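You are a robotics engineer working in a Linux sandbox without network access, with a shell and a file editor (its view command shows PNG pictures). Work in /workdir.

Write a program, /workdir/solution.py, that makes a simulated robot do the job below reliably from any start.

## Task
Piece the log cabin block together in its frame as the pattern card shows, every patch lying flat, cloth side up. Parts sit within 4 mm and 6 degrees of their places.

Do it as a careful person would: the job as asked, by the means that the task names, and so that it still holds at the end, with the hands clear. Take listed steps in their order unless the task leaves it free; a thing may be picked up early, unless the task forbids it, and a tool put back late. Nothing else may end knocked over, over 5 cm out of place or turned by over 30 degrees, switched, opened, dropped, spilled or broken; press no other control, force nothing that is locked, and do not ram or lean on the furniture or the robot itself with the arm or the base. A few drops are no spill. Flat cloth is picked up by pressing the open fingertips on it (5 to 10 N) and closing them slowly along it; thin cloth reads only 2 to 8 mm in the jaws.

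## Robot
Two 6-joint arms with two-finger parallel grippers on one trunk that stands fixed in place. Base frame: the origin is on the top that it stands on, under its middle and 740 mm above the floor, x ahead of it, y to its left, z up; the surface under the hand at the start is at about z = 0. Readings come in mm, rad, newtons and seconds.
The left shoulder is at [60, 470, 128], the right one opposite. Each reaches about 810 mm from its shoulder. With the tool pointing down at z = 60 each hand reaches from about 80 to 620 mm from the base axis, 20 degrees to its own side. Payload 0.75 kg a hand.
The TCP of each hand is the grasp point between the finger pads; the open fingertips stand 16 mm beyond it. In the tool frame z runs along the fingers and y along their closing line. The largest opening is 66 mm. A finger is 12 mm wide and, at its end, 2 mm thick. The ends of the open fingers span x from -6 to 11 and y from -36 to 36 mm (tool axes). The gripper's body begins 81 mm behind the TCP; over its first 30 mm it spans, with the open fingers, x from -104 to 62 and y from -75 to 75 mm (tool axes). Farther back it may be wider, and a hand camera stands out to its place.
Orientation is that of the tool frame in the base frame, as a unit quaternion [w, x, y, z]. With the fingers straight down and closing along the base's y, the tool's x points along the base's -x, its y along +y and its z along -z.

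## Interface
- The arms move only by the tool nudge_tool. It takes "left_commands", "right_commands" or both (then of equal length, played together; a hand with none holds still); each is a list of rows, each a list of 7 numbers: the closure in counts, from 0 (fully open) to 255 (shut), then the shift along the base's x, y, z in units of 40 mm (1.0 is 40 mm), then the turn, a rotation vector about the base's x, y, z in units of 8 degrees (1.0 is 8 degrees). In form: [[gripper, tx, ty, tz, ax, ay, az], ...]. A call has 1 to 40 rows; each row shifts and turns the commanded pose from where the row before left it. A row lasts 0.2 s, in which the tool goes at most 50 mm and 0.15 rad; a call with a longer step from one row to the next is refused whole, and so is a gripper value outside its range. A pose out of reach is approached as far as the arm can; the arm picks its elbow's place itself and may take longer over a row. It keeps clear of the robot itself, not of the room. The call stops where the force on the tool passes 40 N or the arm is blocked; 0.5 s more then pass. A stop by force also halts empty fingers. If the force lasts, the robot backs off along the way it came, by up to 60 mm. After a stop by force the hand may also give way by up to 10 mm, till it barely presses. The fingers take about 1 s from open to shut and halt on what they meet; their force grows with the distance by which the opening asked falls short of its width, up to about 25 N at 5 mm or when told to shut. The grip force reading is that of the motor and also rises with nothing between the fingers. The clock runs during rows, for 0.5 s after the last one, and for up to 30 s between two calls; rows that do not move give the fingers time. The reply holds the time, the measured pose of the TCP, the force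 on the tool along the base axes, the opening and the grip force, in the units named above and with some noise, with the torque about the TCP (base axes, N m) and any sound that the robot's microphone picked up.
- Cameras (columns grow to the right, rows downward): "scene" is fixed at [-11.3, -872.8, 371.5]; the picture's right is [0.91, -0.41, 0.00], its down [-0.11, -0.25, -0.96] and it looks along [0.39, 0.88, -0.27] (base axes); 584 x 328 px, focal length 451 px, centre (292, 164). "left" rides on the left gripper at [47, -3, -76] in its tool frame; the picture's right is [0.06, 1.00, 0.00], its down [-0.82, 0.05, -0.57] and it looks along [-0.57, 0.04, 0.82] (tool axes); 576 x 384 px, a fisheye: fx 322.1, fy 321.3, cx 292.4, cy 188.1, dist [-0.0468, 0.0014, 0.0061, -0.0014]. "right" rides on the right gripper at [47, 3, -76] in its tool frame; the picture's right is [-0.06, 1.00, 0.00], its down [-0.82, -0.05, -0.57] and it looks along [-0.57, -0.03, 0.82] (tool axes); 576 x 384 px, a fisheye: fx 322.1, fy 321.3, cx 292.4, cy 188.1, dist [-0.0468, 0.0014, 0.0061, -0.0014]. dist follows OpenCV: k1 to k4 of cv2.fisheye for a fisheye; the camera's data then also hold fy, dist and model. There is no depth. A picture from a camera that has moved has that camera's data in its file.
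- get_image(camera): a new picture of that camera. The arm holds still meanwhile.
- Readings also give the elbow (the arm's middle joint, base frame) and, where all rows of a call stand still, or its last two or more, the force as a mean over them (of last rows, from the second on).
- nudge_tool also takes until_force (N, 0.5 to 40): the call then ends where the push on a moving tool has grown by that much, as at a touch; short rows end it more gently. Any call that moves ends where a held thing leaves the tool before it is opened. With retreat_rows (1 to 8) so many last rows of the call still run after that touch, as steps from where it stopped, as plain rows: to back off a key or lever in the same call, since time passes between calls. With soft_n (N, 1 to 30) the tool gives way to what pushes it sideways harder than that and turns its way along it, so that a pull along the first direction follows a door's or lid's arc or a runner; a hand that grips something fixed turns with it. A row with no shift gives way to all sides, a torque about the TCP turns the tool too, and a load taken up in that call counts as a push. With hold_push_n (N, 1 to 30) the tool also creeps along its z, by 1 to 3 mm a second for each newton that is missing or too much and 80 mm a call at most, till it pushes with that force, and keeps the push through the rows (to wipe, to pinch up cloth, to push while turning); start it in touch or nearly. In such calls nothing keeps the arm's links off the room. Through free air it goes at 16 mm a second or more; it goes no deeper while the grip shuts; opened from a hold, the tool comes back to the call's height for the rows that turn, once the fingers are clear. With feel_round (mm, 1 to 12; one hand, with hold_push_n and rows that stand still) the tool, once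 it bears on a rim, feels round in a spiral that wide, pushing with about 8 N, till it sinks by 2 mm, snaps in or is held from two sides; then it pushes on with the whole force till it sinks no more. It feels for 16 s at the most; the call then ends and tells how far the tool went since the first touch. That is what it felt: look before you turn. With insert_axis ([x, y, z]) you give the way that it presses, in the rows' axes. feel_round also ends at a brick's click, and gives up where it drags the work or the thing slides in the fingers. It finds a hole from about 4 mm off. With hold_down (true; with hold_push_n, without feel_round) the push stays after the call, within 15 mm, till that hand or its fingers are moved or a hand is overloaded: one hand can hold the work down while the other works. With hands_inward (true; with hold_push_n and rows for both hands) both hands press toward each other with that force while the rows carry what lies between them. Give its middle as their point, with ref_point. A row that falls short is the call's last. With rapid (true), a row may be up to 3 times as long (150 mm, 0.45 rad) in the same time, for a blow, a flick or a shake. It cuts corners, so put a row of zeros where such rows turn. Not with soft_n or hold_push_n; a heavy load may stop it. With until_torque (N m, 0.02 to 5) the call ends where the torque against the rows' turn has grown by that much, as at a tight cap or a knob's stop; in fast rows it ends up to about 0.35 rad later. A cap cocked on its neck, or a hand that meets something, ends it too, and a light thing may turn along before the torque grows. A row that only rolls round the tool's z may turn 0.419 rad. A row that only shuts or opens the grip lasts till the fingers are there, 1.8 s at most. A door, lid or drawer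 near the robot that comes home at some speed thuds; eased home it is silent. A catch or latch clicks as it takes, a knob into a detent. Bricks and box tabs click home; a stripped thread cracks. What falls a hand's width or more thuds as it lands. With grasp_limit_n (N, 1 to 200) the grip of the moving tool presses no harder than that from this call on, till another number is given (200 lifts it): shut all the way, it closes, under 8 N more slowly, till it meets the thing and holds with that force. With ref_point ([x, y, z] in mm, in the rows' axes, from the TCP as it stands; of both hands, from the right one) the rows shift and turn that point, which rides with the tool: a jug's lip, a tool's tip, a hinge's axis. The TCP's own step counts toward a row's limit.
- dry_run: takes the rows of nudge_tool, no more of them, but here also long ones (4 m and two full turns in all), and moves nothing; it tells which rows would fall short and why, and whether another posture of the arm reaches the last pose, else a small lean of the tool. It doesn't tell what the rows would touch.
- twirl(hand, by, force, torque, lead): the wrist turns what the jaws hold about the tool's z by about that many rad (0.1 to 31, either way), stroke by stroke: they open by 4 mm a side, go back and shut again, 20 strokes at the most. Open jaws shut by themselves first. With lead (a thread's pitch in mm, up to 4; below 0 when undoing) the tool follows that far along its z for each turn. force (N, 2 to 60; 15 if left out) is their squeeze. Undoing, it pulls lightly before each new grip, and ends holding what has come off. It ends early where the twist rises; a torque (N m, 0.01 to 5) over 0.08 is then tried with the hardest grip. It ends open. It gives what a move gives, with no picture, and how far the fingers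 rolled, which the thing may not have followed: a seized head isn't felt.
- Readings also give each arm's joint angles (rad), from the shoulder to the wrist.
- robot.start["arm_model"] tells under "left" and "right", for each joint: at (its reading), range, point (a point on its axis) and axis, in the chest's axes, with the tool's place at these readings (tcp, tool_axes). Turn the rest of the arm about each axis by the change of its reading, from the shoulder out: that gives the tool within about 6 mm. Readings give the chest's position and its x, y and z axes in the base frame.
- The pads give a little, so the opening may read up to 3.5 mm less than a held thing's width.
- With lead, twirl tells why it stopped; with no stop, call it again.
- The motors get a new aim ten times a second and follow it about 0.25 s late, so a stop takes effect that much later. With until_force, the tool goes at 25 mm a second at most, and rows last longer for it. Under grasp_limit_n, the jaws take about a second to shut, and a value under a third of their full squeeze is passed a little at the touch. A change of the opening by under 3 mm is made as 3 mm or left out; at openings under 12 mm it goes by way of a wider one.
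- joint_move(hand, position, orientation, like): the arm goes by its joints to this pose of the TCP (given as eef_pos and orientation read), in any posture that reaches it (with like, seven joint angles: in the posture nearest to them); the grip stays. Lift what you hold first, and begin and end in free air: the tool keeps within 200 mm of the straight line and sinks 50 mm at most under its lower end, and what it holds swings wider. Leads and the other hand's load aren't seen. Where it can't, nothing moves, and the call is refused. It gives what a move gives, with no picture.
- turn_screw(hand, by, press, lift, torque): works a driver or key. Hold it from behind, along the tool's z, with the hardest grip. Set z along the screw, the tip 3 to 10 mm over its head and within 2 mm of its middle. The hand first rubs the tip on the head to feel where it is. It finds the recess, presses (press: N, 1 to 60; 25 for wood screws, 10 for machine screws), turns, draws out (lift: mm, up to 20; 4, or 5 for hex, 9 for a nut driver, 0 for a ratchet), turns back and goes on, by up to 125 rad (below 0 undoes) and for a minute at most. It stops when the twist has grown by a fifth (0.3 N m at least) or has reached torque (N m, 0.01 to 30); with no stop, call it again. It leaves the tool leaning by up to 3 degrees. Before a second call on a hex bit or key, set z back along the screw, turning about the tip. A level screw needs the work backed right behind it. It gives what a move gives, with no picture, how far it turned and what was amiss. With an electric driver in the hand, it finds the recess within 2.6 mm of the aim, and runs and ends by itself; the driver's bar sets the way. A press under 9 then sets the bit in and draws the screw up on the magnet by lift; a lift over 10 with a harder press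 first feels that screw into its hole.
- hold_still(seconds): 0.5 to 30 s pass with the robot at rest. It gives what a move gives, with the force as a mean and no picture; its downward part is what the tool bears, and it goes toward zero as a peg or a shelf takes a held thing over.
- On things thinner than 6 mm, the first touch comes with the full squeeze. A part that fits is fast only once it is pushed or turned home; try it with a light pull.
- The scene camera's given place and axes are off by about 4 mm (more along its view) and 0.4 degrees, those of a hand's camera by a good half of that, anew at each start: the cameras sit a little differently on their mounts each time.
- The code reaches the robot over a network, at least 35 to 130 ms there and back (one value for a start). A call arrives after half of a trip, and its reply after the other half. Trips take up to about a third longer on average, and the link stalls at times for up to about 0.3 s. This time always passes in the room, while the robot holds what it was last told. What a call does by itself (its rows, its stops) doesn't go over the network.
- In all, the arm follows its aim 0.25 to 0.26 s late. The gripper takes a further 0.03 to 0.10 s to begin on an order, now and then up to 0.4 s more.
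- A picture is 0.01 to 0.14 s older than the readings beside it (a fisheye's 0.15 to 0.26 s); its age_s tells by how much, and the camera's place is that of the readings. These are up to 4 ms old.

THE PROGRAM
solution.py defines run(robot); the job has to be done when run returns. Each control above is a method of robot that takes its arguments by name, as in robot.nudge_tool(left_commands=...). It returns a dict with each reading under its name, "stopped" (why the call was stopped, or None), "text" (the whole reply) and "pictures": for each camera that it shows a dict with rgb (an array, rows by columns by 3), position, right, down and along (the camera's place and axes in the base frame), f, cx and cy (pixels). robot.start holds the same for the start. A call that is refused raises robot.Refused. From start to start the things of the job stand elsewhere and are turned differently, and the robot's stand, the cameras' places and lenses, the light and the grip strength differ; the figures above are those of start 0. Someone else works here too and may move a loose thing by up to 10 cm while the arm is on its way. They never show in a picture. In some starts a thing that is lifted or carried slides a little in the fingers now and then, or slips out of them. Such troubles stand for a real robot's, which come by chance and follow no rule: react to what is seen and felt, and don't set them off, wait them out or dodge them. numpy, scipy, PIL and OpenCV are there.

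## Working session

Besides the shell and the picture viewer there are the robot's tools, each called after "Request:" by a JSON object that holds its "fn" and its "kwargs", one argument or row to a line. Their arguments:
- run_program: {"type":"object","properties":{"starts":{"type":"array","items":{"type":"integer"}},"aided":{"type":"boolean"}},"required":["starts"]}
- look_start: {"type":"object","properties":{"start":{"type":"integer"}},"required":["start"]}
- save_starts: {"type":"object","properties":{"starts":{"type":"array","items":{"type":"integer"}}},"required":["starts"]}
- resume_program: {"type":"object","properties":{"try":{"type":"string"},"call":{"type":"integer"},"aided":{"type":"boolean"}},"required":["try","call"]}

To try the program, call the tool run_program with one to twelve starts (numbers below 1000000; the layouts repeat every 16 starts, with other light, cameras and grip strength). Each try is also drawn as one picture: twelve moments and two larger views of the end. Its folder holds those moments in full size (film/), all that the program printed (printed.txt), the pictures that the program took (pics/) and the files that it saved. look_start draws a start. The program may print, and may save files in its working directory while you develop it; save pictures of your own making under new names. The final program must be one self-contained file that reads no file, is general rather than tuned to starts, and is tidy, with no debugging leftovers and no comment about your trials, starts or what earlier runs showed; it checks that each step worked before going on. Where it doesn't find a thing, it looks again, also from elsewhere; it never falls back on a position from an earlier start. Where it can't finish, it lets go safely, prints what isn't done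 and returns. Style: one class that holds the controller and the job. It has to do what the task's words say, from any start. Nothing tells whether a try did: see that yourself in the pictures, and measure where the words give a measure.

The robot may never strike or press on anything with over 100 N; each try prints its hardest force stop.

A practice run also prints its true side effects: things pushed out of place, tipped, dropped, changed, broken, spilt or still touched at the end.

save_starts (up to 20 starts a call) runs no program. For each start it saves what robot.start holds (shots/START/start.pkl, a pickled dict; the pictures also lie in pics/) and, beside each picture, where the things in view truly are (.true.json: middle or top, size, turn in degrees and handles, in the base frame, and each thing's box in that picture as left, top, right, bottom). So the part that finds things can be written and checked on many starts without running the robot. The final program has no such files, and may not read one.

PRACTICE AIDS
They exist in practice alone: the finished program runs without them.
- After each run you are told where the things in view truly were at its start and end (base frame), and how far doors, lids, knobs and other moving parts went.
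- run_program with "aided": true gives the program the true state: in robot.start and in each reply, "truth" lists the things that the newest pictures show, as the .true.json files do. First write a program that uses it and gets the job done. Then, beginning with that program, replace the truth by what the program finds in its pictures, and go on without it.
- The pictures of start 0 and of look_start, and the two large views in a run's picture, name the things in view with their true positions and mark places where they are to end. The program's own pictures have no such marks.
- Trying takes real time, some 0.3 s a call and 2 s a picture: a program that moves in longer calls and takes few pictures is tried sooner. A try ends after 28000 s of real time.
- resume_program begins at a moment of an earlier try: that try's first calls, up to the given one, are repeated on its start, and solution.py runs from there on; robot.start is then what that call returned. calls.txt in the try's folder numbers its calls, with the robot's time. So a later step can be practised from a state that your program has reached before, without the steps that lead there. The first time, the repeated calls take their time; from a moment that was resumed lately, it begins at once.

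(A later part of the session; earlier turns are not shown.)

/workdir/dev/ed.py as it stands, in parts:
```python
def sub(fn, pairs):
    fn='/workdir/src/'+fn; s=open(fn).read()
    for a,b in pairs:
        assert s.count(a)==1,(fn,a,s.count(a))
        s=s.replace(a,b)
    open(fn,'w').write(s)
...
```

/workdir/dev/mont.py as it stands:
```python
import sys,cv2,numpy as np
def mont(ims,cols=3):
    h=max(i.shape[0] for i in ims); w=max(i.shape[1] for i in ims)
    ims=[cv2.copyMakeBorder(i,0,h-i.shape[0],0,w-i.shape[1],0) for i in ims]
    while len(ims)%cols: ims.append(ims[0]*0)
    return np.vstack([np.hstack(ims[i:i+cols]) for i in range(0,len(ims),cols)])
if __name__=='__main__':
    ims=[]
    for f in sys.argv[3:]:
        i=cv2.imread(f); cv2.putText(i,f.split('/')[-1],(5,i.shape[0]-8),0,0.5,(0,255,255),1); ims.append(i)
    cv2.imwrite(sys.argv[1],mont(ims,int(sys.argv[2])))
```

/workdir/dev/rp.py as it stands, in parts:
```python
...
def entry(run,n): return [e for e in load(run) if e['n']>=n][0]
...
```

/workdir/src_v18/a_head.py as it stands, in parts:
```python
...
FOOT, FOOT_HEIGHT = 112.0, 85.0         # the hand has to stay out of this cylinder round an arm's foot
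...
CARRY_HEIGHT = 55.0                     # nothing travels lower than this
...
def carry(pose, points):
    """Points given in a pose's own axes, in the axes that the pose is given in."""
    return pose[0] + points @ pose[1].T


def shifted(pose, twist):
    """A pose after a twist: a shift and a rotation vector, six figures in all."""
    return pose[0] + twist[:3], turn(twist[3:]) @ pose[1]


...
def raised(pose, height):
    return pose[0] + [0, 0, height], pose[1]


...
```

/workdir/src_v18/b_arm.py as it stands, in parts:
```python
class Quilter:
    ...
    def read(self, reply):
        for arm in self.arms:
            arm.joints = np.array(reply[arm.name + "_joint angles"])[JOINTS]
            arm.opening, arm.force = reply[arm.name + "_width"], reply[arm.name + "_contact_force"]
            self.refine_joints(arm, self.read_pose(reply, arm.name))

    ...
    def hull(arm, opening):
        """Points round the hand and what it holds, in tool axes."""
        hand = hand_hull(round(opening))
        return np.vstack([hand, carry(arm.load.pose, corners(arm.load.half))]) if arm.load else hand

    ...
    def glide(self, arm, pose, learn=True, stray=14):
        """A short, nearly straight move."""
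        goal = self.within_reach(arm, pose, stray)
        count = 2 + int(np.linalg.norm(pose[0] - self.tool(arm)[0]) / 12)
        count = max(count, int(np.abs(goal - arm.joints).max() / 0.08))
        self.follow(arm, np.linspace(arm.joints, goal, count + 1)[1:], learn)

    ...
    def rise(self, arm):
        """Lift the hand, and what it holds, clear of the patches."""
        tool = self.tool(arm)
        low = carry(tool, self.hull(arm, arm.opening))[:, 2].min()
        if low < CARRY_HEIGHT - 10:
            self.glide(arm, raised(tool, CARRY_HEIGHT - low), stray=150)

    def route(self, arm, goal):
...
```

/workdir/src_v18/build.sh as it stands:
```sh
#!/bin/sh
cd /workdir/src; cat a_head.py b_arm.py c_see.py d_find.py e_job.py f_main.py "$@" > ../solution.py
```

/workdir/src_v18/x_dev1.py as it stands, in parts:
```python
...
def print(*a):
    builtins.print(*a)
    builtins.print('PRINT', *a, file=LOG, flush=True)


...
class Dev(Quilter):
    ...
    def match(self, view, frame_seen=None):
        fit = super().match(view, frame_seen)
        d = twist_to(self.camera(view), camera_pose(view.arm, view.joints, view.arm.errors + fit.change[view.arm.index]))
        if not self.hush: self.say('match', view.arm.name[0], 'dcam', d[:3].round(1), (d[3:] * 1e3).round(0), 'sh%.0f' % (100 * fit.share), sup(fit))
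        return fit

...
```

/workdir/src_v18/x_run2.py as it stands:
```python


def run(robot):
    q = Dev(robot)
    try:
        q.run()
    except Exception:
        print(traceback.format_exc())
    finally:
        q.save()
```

```bash
cd /workdir/dev; cat > /tmp/v.py <<'E'
import sys; sys.path.insert(0,'/workdir/dev')
from rp import *
ims=[]
for n in (188,191,197):
    e=entry('040_start106',n); im=cv2.imdecode(e['picture']['rgb'],1)[...,::-1]
    ims.append((255*(im/255)**0.6).astype(np.uint8)); print(e['n'],e['truth'].get('purple'))
sc=cv2.imread(sorted(glob.glob('/workdir/runs/040_start106/film/*.png'))[0]); sc=(255*(sc/255)**0.6).astype(np.uint8)
print(sc.shape)
ims.append(cv2.resize(sc[60:260,0:300],(576,384),interpolation=cv2.INTER_CUBIC))
cv2.imwrite('/workdir/pics/a.png',np.vstack([np.hstack(ims[:2]),np.hstack(ims[2:])]))
E
python3 /tmp/v.py; sed -n 190,200p ../runs/040_start106/calls.txt | cut -c1-250
```

```text
188 {'name': 'purple patch strip', 'centre': [217.0, 400.0, 9.0], 'size': [139.0, 27.0, 18.0], 'yaw': -40.0, 'tilt': 0, 'foot_top_z': [0.0, 18.0]}
191 {'name': 'purple patch strip', 'centre': [217.0, 400.0, 9.0], 'size': [139.0, 27.0, 18.0], 'yaw': -40.0, 'tilt': 0, 'foot_top_z': [0.0, 18.0]}
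197 {'name': 'purple patch strip', 'centre': [256.0, 0.0, 62.0], 'size': [139.0, 27.0, 18.0], 'yaw': -90.0, 'tilt': 31, 'foot_top_z': [18.0, 106.0]}
(400, 640, 3)
190 365.5 s nudge_tool
191 365.7 s get_image
192 367.1 s nudge_tool
193 368.2 s nudge_tool
194 369.7 s nudge_tool
195 371.5 s nudge_tool
196 376.2 s nudge_tool
197 376.5 s get_image
198 380.1 s nudge_tool
199 383.1 s nudge_tool
200 384.7 s nudge_tool
```

View /workdir/pics/a.png

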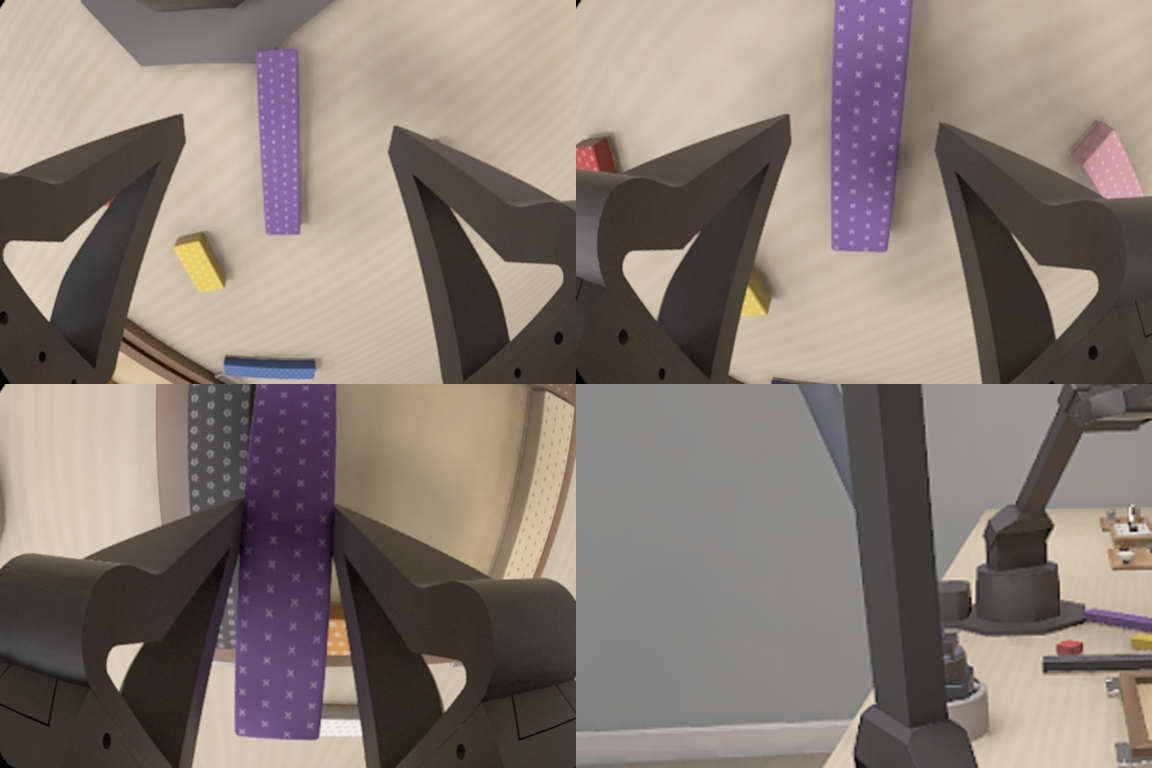

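```bash
cd /workdir; python3 - <<'E'
import glob,re,collections
by=collections.defaultdict(list)
for d in sorted(glob.glob('runs/0*_start*')):
    r,s=map(int,re.match(r'runs/(\d+)_start(\d+)',d).groups())
    if r not in (30,31,34,35,38,40,41,42): continue
    try: t=open(d+'/printed.txt').read().split('\n')
    except FileNotFoundError: continue
    out=[]
    for l in t:
        l=l.replace('the ','').replace(' patch ',':').replace('slipped out of fingers','SLIP').replace('is not where it was','moved').replace('is not where it should be','lost').replace('hand does not get down to','nodown').replace('is not seen in fingers','unseen')
        if l and 'pieced' not in l: out.append(l[:38])
    by[s%16].append('%d: %s'%(s,', '.join(out[:6])))
for k in sorted(by):
    print('layout',k)
    for l in by[k]: print('    ',l)
E
```

```text
layout 0
     48: 
     64: black:SLIP, orange:SLIP
     80: orange:moved
     96: yellow:SLIP
     112: teal:SLIP
     208: blue:moved
layout 1
     49: beige:moved, yellow:SLIP
     65: yellow:SLIP
     81: black:moved
     97: beige:lost, beige:lost, beige:moved, beige:lost, right nodown [ 447. -111.   41.], beige:lost
     97: beige:moved
     113: purple:moved, purple:SLIP, purple:unseen
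     209: 
layout 2
     50: cream:moved
     66: right camera does not make out fingert
     82: blue:SLIP
     98: orange:SLIP, pink:SLIP
     114: green:moved
     210: left nodown [357.  11.  42.], red:measures 16.9 mm between fingers, green:lost
layout 3
     51: 
     67: black:moved
     83: 
     99: 
     115: orange:SLIP, orange:SLIP, yellow:moved
     211: brown:SLIP, purple:SLIP
layout 4
     52: brown:moved, brown:SLIP, purple:SLIP
     68: orange:moved
     84: orange:moved, no hand reaches orange patch, no hand reaches orange patch, no hand reaches orange patch, no hand reaches orange patch, no hand reaches orange patch
     100: 
     116: black:SLIP, pink:moved
     20: 
layout 5
     53: 
     69: left arm stopped in row 4 (left hand):, left arm stopped in row 2 (left hand):, left arm stopped in row 2 (left hand):, left arm stopped in row 2 (left hand):, orange:moved
     69: purple:moved
     85: 
     101: red:moved
     21: 
layout 6
     54: 
     70: 
     86: beige:measures 0.0 mm between fingers, orange:SLIP
     102: 
layout 7
     55: 
     71: left arm stopped in row 2 (left hand):, left arm stopped in row 2 (left hand):, left arm stopped in row 2 (left hand):, beige:moved, pink:moved
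     71: 
     87: 
     103: brown:SLIP, brown:SLIP
layout 8
     56: purple:moved
     72: orange:moved
     88: orange:moved
     104: 
     200: black:moved
layout 9
     57: black:moved
     73: black:moved, left nodown [393.  -6.  47.]
     89: 
     105: blue:SLIP, blue:SLIP, blue:SLIP, white:SLIP, teal:SLIP, teal:moved
     201: 
layout 10
     58: left arm cannot reach [252. -10.  54.], yellow:SLIP
     74: left arm cannot reach [255.  -9.  50.]
     90: brown:SLIP, left arm cannot reach [255. -12.  54.], pink:SLIP
     106: beige:moved, left arm cannot reach [255.  -9.  51.]
     202: left arm cannot reach [255. -10.  50.]
layout 11
     59: white:SLIP, pink:moved
     75: beige:measures 0.0 mm between fingers
     91: pink:SLIP, right arm fell short of [323. -28. 230
     107: 
     203: green:moved
layout 12
     60: pink:SLIP
     76: brown:SLIP, white:SLIP, pink:SLIP, pink:SLIP, teal:moved
     92: 
     108: brown:SLIP, white:moved, pink:SLIP
     204: black:SLIP, orange:SLIP, blue:moved
layout 13
     61: yellow:lost, no hand reaches yellow patch, no hand reaches yellow patch, no hand reaches yellow patch, no hand reaches yellow patch, no hand reaches yellow patch
     77: teal:moved
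     93: purple:SLIP, purple:SLIP
     109: left nodown [621. 385.  39.], yellow:moved
     205: yellow:lost
layout 14
     62: red:SLIP
     78: white:moved
     94: blue:SLIP, yellow:moved
     110: black:moved
     206: 
layout 15
     63: 
     79: 
     95: blue:moved
     111: black:moved
     207: 
```

```bash
cd /workdir; for r in 034_start77 035_start93 041_start109; do echo "== $r"; n=$(grep -n -E "(====|DRAG) yellow" runs/$r/say.txt | head -1 | cut -d: -f1); tail -n +$((n-2)) runs/$r/say.txt | grep -v -E "  trial|  guesses| match |  sight" | head -42 | cut -c1-170; done
```

```text
== 034_start77
[737 #397] MEASURED green cloth est [376.2  31.5  17.2] yaw 178.5 tilt 0.0 off [0.2 0.9] | true [374.0, 34.0, 17.0] 179.0 tilt 0 err [ 2.2 -2.5  0.2]
[737 #397] ==== yellow no plan
[737 #397] DRAG yellow [638.73 360.8   17.93] [-17.32  10.  ]
[746 #399]   travel l [643. 364.  66.] err [ 1.   0.2 -0. ] [-4.  0.  3.]
[748 #402]   settle True (0.1 0.1 0.7|4) (0.0 0.5 -0.3|-3)
[750 #403]   glide [ 2.1 -0.4  8.2] [ -4. -12.  -1.] [-0.7, 0.6, 7.6]
[751 #404]   glide [ 1.8 -0.5  7.4] [ -5. -12.   2.] [5.3, 0.4, 2.0]
[752 #405]   glide [ 4.3 -1.9  7.3] [ -4. -19.   0.] [1.2, -0.8, 8.5]
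[753 #406]   glide [ 4.1 -0.3  7.3] [ -0. -16.   3.] [5.3, -0.3, 2.5]
[754 #407]   glide [ 0.7 -0.3  1. ] [-2.  1. -1.] [1.0, -0.5, -3.0]
[764 #410]   travel l [623. 415. 106.] err [ 1.2 -1.4  0. ] [-7. -6.  4.]
[764 #411] MEASURED yellow cloth est [632.9 364.6   9. ] yaw 36.4 tilt 0.0 | true [629.0, 367.0, 9.0] -143.0 tilt 0 err [ 3.9 -2.4 -0. ]
[764 #411] ==== yellow no plan
[764 #411] DRAG yellow [632.89 364.63  18.  ] [-10.    17.32]
[776 #413]   travel l [633. 364.  65.] err [ 0.2 -0.2 -1.8] [-3.  2. -2.]
[778 #416]   settle True (0.5 0.7 1.9|0) (0.8 0.0 0.2|1)
[779 #417]   glide [ 2.7 -1.8  8.1] [ -3. -17.   4.] [-1.4, 0.7, 8.3]
[781 #418]   glide [ 1.2 -5.   7.3] [ -1. -18.  -3.] [6.0, -1.9, 1.3]
[782 #419]   glide [ 1.8 -7.3  7.1] [ -8. -15.  -6.] [0.7, -1.0, 7.4]
[783 #420]   glide [ 1.7 -9.1  6.8] [-12. -15. -10.] [3.4, -1.6, 10.7]
[784 #421]   glide [  1.2 -10.    7. ] [ -9. -18. -13.] [0.1, -2.5, 10.9]
[786 #422]   glide [ 1.4 -5.   6.8] [-5. -9. -3.] [-5.8, 0.4, 3.7]
[787 #423]   glide [1.1 0.5 3.4] [ 1. -6.  3.] [3.3, 0.4, -0.8]
[796 #426]   travel l [618. 423. 106.] err [-0.1 -1.  -0.1] [-9. -1. -1.]
[796 #427] MEASURED yellow cloth est [629.  372.2   9. ] yaw 36.2 tilt 0.0 | true [625.0, 375.0, 9.0] -143.0 tilt 0 err [ 4.  -2.8 -0. ]
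[796 #427] ==== yellow no plan
[796 #427] DRAG yellow [629.05 372.17  18.  ] [-17.32  10.  ]
[808 #429]   travel l [628. 374.  68.] err [-0.8 -0.6 -1. ] [-4.  1. -6.]
[810 #431]   settle True (0.3 -0.3 0.5|2)
[811 #432]   glide [ 0.5 -0.3  5.1] [-0. -5. -2.] [0.0, 0.3, 12.8]
[812 #433]   glide [ 1.5 -0.7  6. ] [ -2. -16.  -0.] [7.2, -0.7, 2.5]
[813 #434]   glide [ 3.2 -1.4  5.9] [ -3. -22.  -1.] [1.6, -0.2, 11.7]
[814 #435]   glide [ 4.3 -1.8  5.9] [ -3. -24.  -0.] [5.6, -0.6, 10.3]
[815 #436]   glide [ 4.6 -1.7  5.9] [ -6. -24.  -0.] [5.7, -1.2, 10.1]
[816 #437]   glide [ 1.3 -0.4  0.1] [-1. -5. -0.] [1.3, 0.5, -0.9]
[827 #440]   travel l [613. 413. 114.] err [-0.7 -0.4 -0.1] [-3. -1.  2.]
[827 #441] MEASURED yellow cloth est [620.2 377.3   9. ] yaw 36.4 tilt 0.0 | true [616.0, 380.0, 9.0] -143.0 tilt 0 err [ 4.2 -2.7 -0. ]
[827 #441] ==== yellow no plan
[827 #441] DRAG yellow [620.23 377.25  17.99] [-20.   0.]
[838 #443]   travel l [622. 382.  69.] err [1.8 0.9 0.4] [ 3. -1. -2.]
[840 #445]   settle True (0.1 0.9 0.2|2)
[841 #446]   glide [ 0.7 -0.2  5.1] [-0. -5. -1.] [1.0, -0.4, 12.2]
== 035_start93
[1196 #580] MEASURED green cloth est [373.9  31.6  17.4] yaw -179.8 tilt 0.0 off [-1.6  2.1] | true [373.0, 35.0, 17.0] -180.0 tilt 0 err [ 0.9 -3.4  0.4]
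[1196 #580] ==== yellow no plan
[1196 #580] DRAG yellow [638.15 360.1   18.06] [-17.32  10.  ]
[1202 #581]   travel r [ 302. -470.  259.] err [ 1.7 -0.2  1.3] [ 1. -8. -1.]
[1209 #583]   travel l [651. 369.  67.] err [ 1.3 -0.6  0.9] [-3. -4. -1.]
[1211 #585]   settle True (-0.3 0.3 0.1|5)
[1212 #586]   glide [ 1.2 -0.1  8.9] [ -2. -11.   0.] [-3.8, 0.0, 9.7]
[1214 #587]   glide [3.2 1.3 7.4] [  1. -13.   4.] [5.9, -0.6, 2.7]
[1214 #588]   glide [3.2 2.6 6.9] [ -1. -16.   2.] [6.2, 0.9, 2.6]
[1216 #589]   glide [1.5 0.6 1.5] [ 3. -0.  4.] [0.4, 0.4, -2.1]
[1226 #592]   travel l [621. 414. 105.] err [-0.  -1.5 -0.8] [-8. -3.  5.]
[1226 #593] MEASURED yellow cloth est [632.6 364.4   9. ] yaw 36.8 tilt 0.0 | true [629.0, 368.0, 9.0] -143.0 tilt 0 err [ 3.6 -3.6  0. ]
[1226 #593] ==== yellow no plan
[1226 #593] DRAG yellow [632.58 364.37  18.  ] [-10.    17.32]
[1237 #595]   travel l [632. 364.  63.] err [-0.9 -0.5 -3.3] [ 1.  4. -0.]
[1240 #598]   settle True (-0.0 -0.0 0.7|2) (1.4 -0.3 0.6|3)
[1241 #599]   glide [2.  0.  8.6] [ -3. -14.   5.] [-3.4, 1.2, 9.9]
[1242 #600]   glide [ 1.6 -3.9  8. ] [ -2. -14.  -4.] [3.9, -1.3, 2.8]
[1243 #601]   glide [ 3.2 -7.1  7.3] [ -7. -18.  -7.] [2.4, -1.1, 11.7]
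[1245 #602]   glide [ 2.1 -5.8  5.5] [  0. -15. -11.] [5.0, -1.3, 5.3]
[1246 #603]   glide [0.6 0.6 1.6] [ 5. -5. -1.] [-1.2, 0.6, -2.0]
[1256 #606]   travel l [618. 420. 107.] err [-0.1 -0.7  0.8] [-10.  -6.   1.]
[1256 #607] MEASURED yellow cloth est [629.9 369.4   9. ] yaw 36.8 tilt 0.0 | true [627.0, 373.0, 9.0] -143.0 tilt 0 err [ 2.9 -3.6 -0. ]
[1256 #607] ==== yellow no plan
[1256 #607] DRAG yellow [629.88 369.44  18.  ] [-17.32  10.  ]
[1267 #609]   travel l [644. 376.  68.] err [ 1.5 -0.2  0.6] [-4. -2. -1.]
[1269 #611]   settle True (-0.1 0.1 0.2|-7)
[1270 #612]   glide [ 0.8 -0.3  7.2] [ -6. -10.   3.] [-3.4, 0.2, 8.4]
[1272 #613]   glide [3.  3.1 6. ] [ -6. -13.   8.] [5.7, 0.2, 1.9]
[1272 #614]   glide [2.6 3.5 5.8] [ -1. -12.  14.] [6.9, 0.3, 1.4]
[1274 #615]   glide [ 1.2 -0.4  0.9] [-2. -7.  6.] [0.3, 1.4, -2.3]
[1284 #618]   travel l [611. 421. 106.] err [-2.4 -1.2  0.2] [-8.  4.  3.]
[1284 #619] MEASURED yellow cloth est [625.1 371.2   9. ] yaw 36.8 tilt 0.0 | true [622.0, 374.0, 9.0] -143.0 tilt 0 err [ 3.1 -2.8  0. ]
[1284 #619] ==== yellow no plan
[1284 #619] DRAG yellow [625.08 371.22  18.  ] [-17.32  10.  ]
[1296 #621]   travel l [628. 381.  68.] err [-0.6  0.8 -0.7] [-2. -4.  0.]
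[1298 #623]   settle True (0.2 0.3 -0.4|-0)
[1299 #624]   glide [0.8 0.3 5.6] [-1. -9.  1.] [-0.8, 0.7, 13.9]
[1300 #625]   glide [ 2.5 -0.6  6.3] [ -0. -11.  -2.] [7.4, -0.2, 3.2]
[1301 #626]   glide [ 3.  -0.4  6.2] [ -2. -14.   1.] [8.7, -0.5, 2.6]
[1302 #627]   glide [ 3.6 -0.3  6.1] [ -2. -18.   1.] [0.1, 0.0, 11.5]
[1303 #628]   glide [ 4.  -0.2  6. ] [ -4. -19.   2.] [6.6, -0.3, 13.1]
== 041_start109
[624 #342] MEASURED green cloth est [375.3  32.   17.3] yaw 180.0 tilt 0.0 off [-1.   1.1] | true [374.0, 34.0, 17.0] 180.0 tilt 0 err [ 1.3 -2.   0.3]
[624 #342] ==== yellow no plan
[624 #342] DRAG yellow [638.44 361.5   17.83] [-17.32  10.  ]
[632 #343]   travel r [ 301. -470.  258.] err [ 0.8 -0.   0.3] [ -0. -11.  -3.]
[639 #345]   travel l [629. 371.  69.] err [ 0.3 -0.5  0.1] [ 3.  0. -4.]
[642 #349]   settle False (-1.0 0.2 -3.8|0) (-0.2 -0.3 -1.1|3) (-0.5 -0.1 3.3|3)
[644 #350]   settle True (0.5 0.3 1.0|-6)
[645 #351]   glide [0.6 0.6 5.6] [ 3. -5. -0.] [3.1, -0.1, 7.9]
[646 #352]   glide [2.  4.3 3.9] [ 1. -8.  6.] [6.9, 0.8, 0.7]
[647 #353]   glide [ 0.7 -0.3  0.7] [ 0.  3. -0.] [1.0, 0.0, -1.2]
[658 #356]   travel l [615. 408. 115.] err [ 0.2 -0.   1.1] [-1. -6. -2.]
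[658 #357] MEASURED yellow cloth est [633.5 366.2   9. ] yaw 36.5 tilt 0.0 | true [631.0, 367.0, 9.0] -143.0 tilt 0 err [ 2.5 -0.8  0. ]
[658 #357] ==== yellow no plan
[658 #357] DRAG yellow [633.5  366.18  18.  ] [-10.    17.32]
[670 #359]   travel l [627. 375.  70.] err [-0.1  0.5  1.1] [-2. -1. -6.]
[674 #363]   settle True (0.1 -0.6 1.2|-5) (1.3 0.1 0.7|3) (0.5 -1.2 0.2|-2)
[675 #364]   glide [ 0.2 -0.7  5.6] [-2. -3. -1.] [-0.8, -0.6, 7.1]
[676 #365]   glide [ 0.6 -0.5  4.7] [-5. -8.  2.] [5.5, -1.1, 2.9]
[677 #366]   glide [-0.6  2.  -2. ] [1. 5. 4.] [-3.2, 0.6, -0.1]
[678 #367]   glide [ 0.  -0.2  0.2] [ 0.  2. -0.] [0.5, 0.3, -1.6]
[688 #370]   travel l [618. 418. 114.] err [0.4 0.1 0.2] [-3. -8.  8.]
[688 #371] MEASURED yellow cloth est [621.6 381.1   9. ] yaw 30.4 tilt 0.0 | true [619.0, 384.0, 14.0] -144.0 tilt 90 err [ 2.6 -2.9 -5. ]
[688 #371] ==== yellow no plan
[688 #371] DRAG yellow [621.57 381.13  18.01] [-20.   0.]
[700 #373]   travel l [624. 385.  70.] err [2.2 0.5 1.7] [ 1. -4. -2.]
[704 #377]   settle False (0.3 -0.1 3.4|-1) (0.6 -0.2 3.5|-1) (1.0 -0.7 3.3|2)
[706 #379]   settle False (1.4 -0.6 3.6|4) (1.4 -0.5 3.4|3)
PRINT the left hand does not get down to [621. 385.  39.]
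[716 #382]   travel l [613. 417. 110.] err [-1.5  0.3 -4.6] [ -9. -14.   2.]
[716 #383] MEASURED yellow cloth est [622.8 381.3   9. ] yaw 31.0 tilt 0.0 | true [620.0, 384.0, 14.0] -144.0 tilt 90 err [ 2.8 -2.7 -5. ]
[716 #383] ==== yellow left cost 5.1 lay lean 0 [16.   0.  16.7] 46.0 [390. -11.  17.] 1.5s
[722 #384]   travel l [572. 399.  88.] err [ 2.9  0.3 -1.9] [ 1. -4. -1.]
PRINT the yellow patch is not where it was
[722 #385] IDENTIFY yellow [623. 381.   9.] 0.0
[725 #386]   travel l [576. 433. 150.] err [ 0.8  0.6 -0.5] [ 2. -1.  7.]
[728 #388]   travel l [554. 384. 150.] err [ 0.7 -0.2 -0.7] [ 0. -5. -2.]
[734 #390]   travel l [615. 388. 166.] err [ 0.3 -1.2 -0.8] [-8. -5.  1.]
[763 #393]   travel l [617. 419. 125.] err [0.4 0.2 1.8] [-7. -7.  2.]
[763 #394] MEASURED yellow side est [623.5 383.2  13.5] yaw 36.3 tilt 0.0 | true [620.0, 384.0, 14.0] -144.0 tilt 90 err [ 3.5 -0.8 -0.5]
[763 #394] FOUND yellow side est [623.5 383.2  13.5] yaw 36.3 tilt 0.0 | true [620.0, 384.0, 14.0] -144.0 tilt 90 err [ 3.5 -0.8 -0.5]
[763 #394] ==== ROLL yellow side ('left', np.float64(4.4), array([450., 376.,  15.]), np.float64(-30.0)) 1.0s
[768 #395]   travel l [571. 401.  94.] err [1.3 0.6 0.1] [-1. -3. -1.]
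```

```bash
cd /workdir/dev; python3 - <<'E'
from ed import sub
sub('b_arm.py',[('''        """Lift the hand, and what it holds, clear of the patches."""
        tool = self.tool(arm)
        low = carry(tool, self.hull(arm, arm.opening))[:, 2].min()
        if low < CARRY_HEIGHT - 10:
            self.glide(arm, raised(tool, CARRY_HEIGHT - low), stray=150)
''','''        """Lift the hand, and what it holds, clear of the patches and out from the arm's foot."""
        tool = self.tool(arm)
        points = carry(tool, self.hull(arm, arm.opening))
        lift = CARRY_HEIGHT - points[:, 2].min()
        if lift > 10:
            nearest = min((points - arm.shoulder)[points[:, 2] < CARRY_HEIGHT, :2], key=np.linalg.norm)
            outward = nearest * max(0, (FOOT + 6) / np.linalg.norm(nearest) - 1)
            self.glide(arm, shifted(tool, np.r_[outward, lift, 0, 0, 0]), stray=150)
''')])
E
cat mkstate.py; cat ../src/x_run10.py; cd ../src; ./build.sh x_dev1.py x_run2.py; cd ..; python3 -c "import solution"
```

```text
"""mkstate.py run n -> src/x_state.py holding the controller's state after the look at call n"""
from rp import *
import base64,zlib
e=entry(sys.argv[1],int(sys.argv[2])); st=copy.deepcopy(e['state'])
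if 'after' in e:
    for a,x in zip(st['arms'],e['after']['errors']): a.errors=x.copy()
    for b in [st['frame'],*st['patches']]: b.pose=e['after']['poses'][b.name]
lens={}
for x in load(sys.argv[1]):
    lens[x['arm']]={k:v for k,v in x['picture'].items() if k!='rgb'}
open('/workdir/src/x_state.py','w').write('''

import base64, zlib
def resumed(robot):
    st, lens = pickle.loads(zlib.decompress(base64.b64decode(%r)))
    q = Dev.__new__(Dev)
    q.__dict__.update(st)
    q.robot, q.record, q.idents = Spy(robot), [], []
    for a in q.arms:
        a.lens = dict(lens[a.name], rgb=np.zeros((384, 576, 3)))
        a.blind = q.finger_mask(a, FULL_OPENING)
    return q
'''%base64.b64encode(zlib.compress(pickle.dumps((st,lens)))))
print(e['n'])


def run(robot):
    q = resumed(robot)
    P = {p.name: p for p in q.patches}
    try:
        q.read(robot.start)
        for arm in q.arms:
            q.aim_afresh(arm)
            arm.grip = 0
        for p in q.patches:
            p.tries = p.drags = 0
            q.loosen(p, 1.5 * RESTING)
        P['orange'].unsure = False
        for _ in range(3):
            q.sew()
            if q.inspect():
                break
        q.withdraw()
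    except Exception:
        print(traceback.format_exc())
    finally:
        q.save()
```

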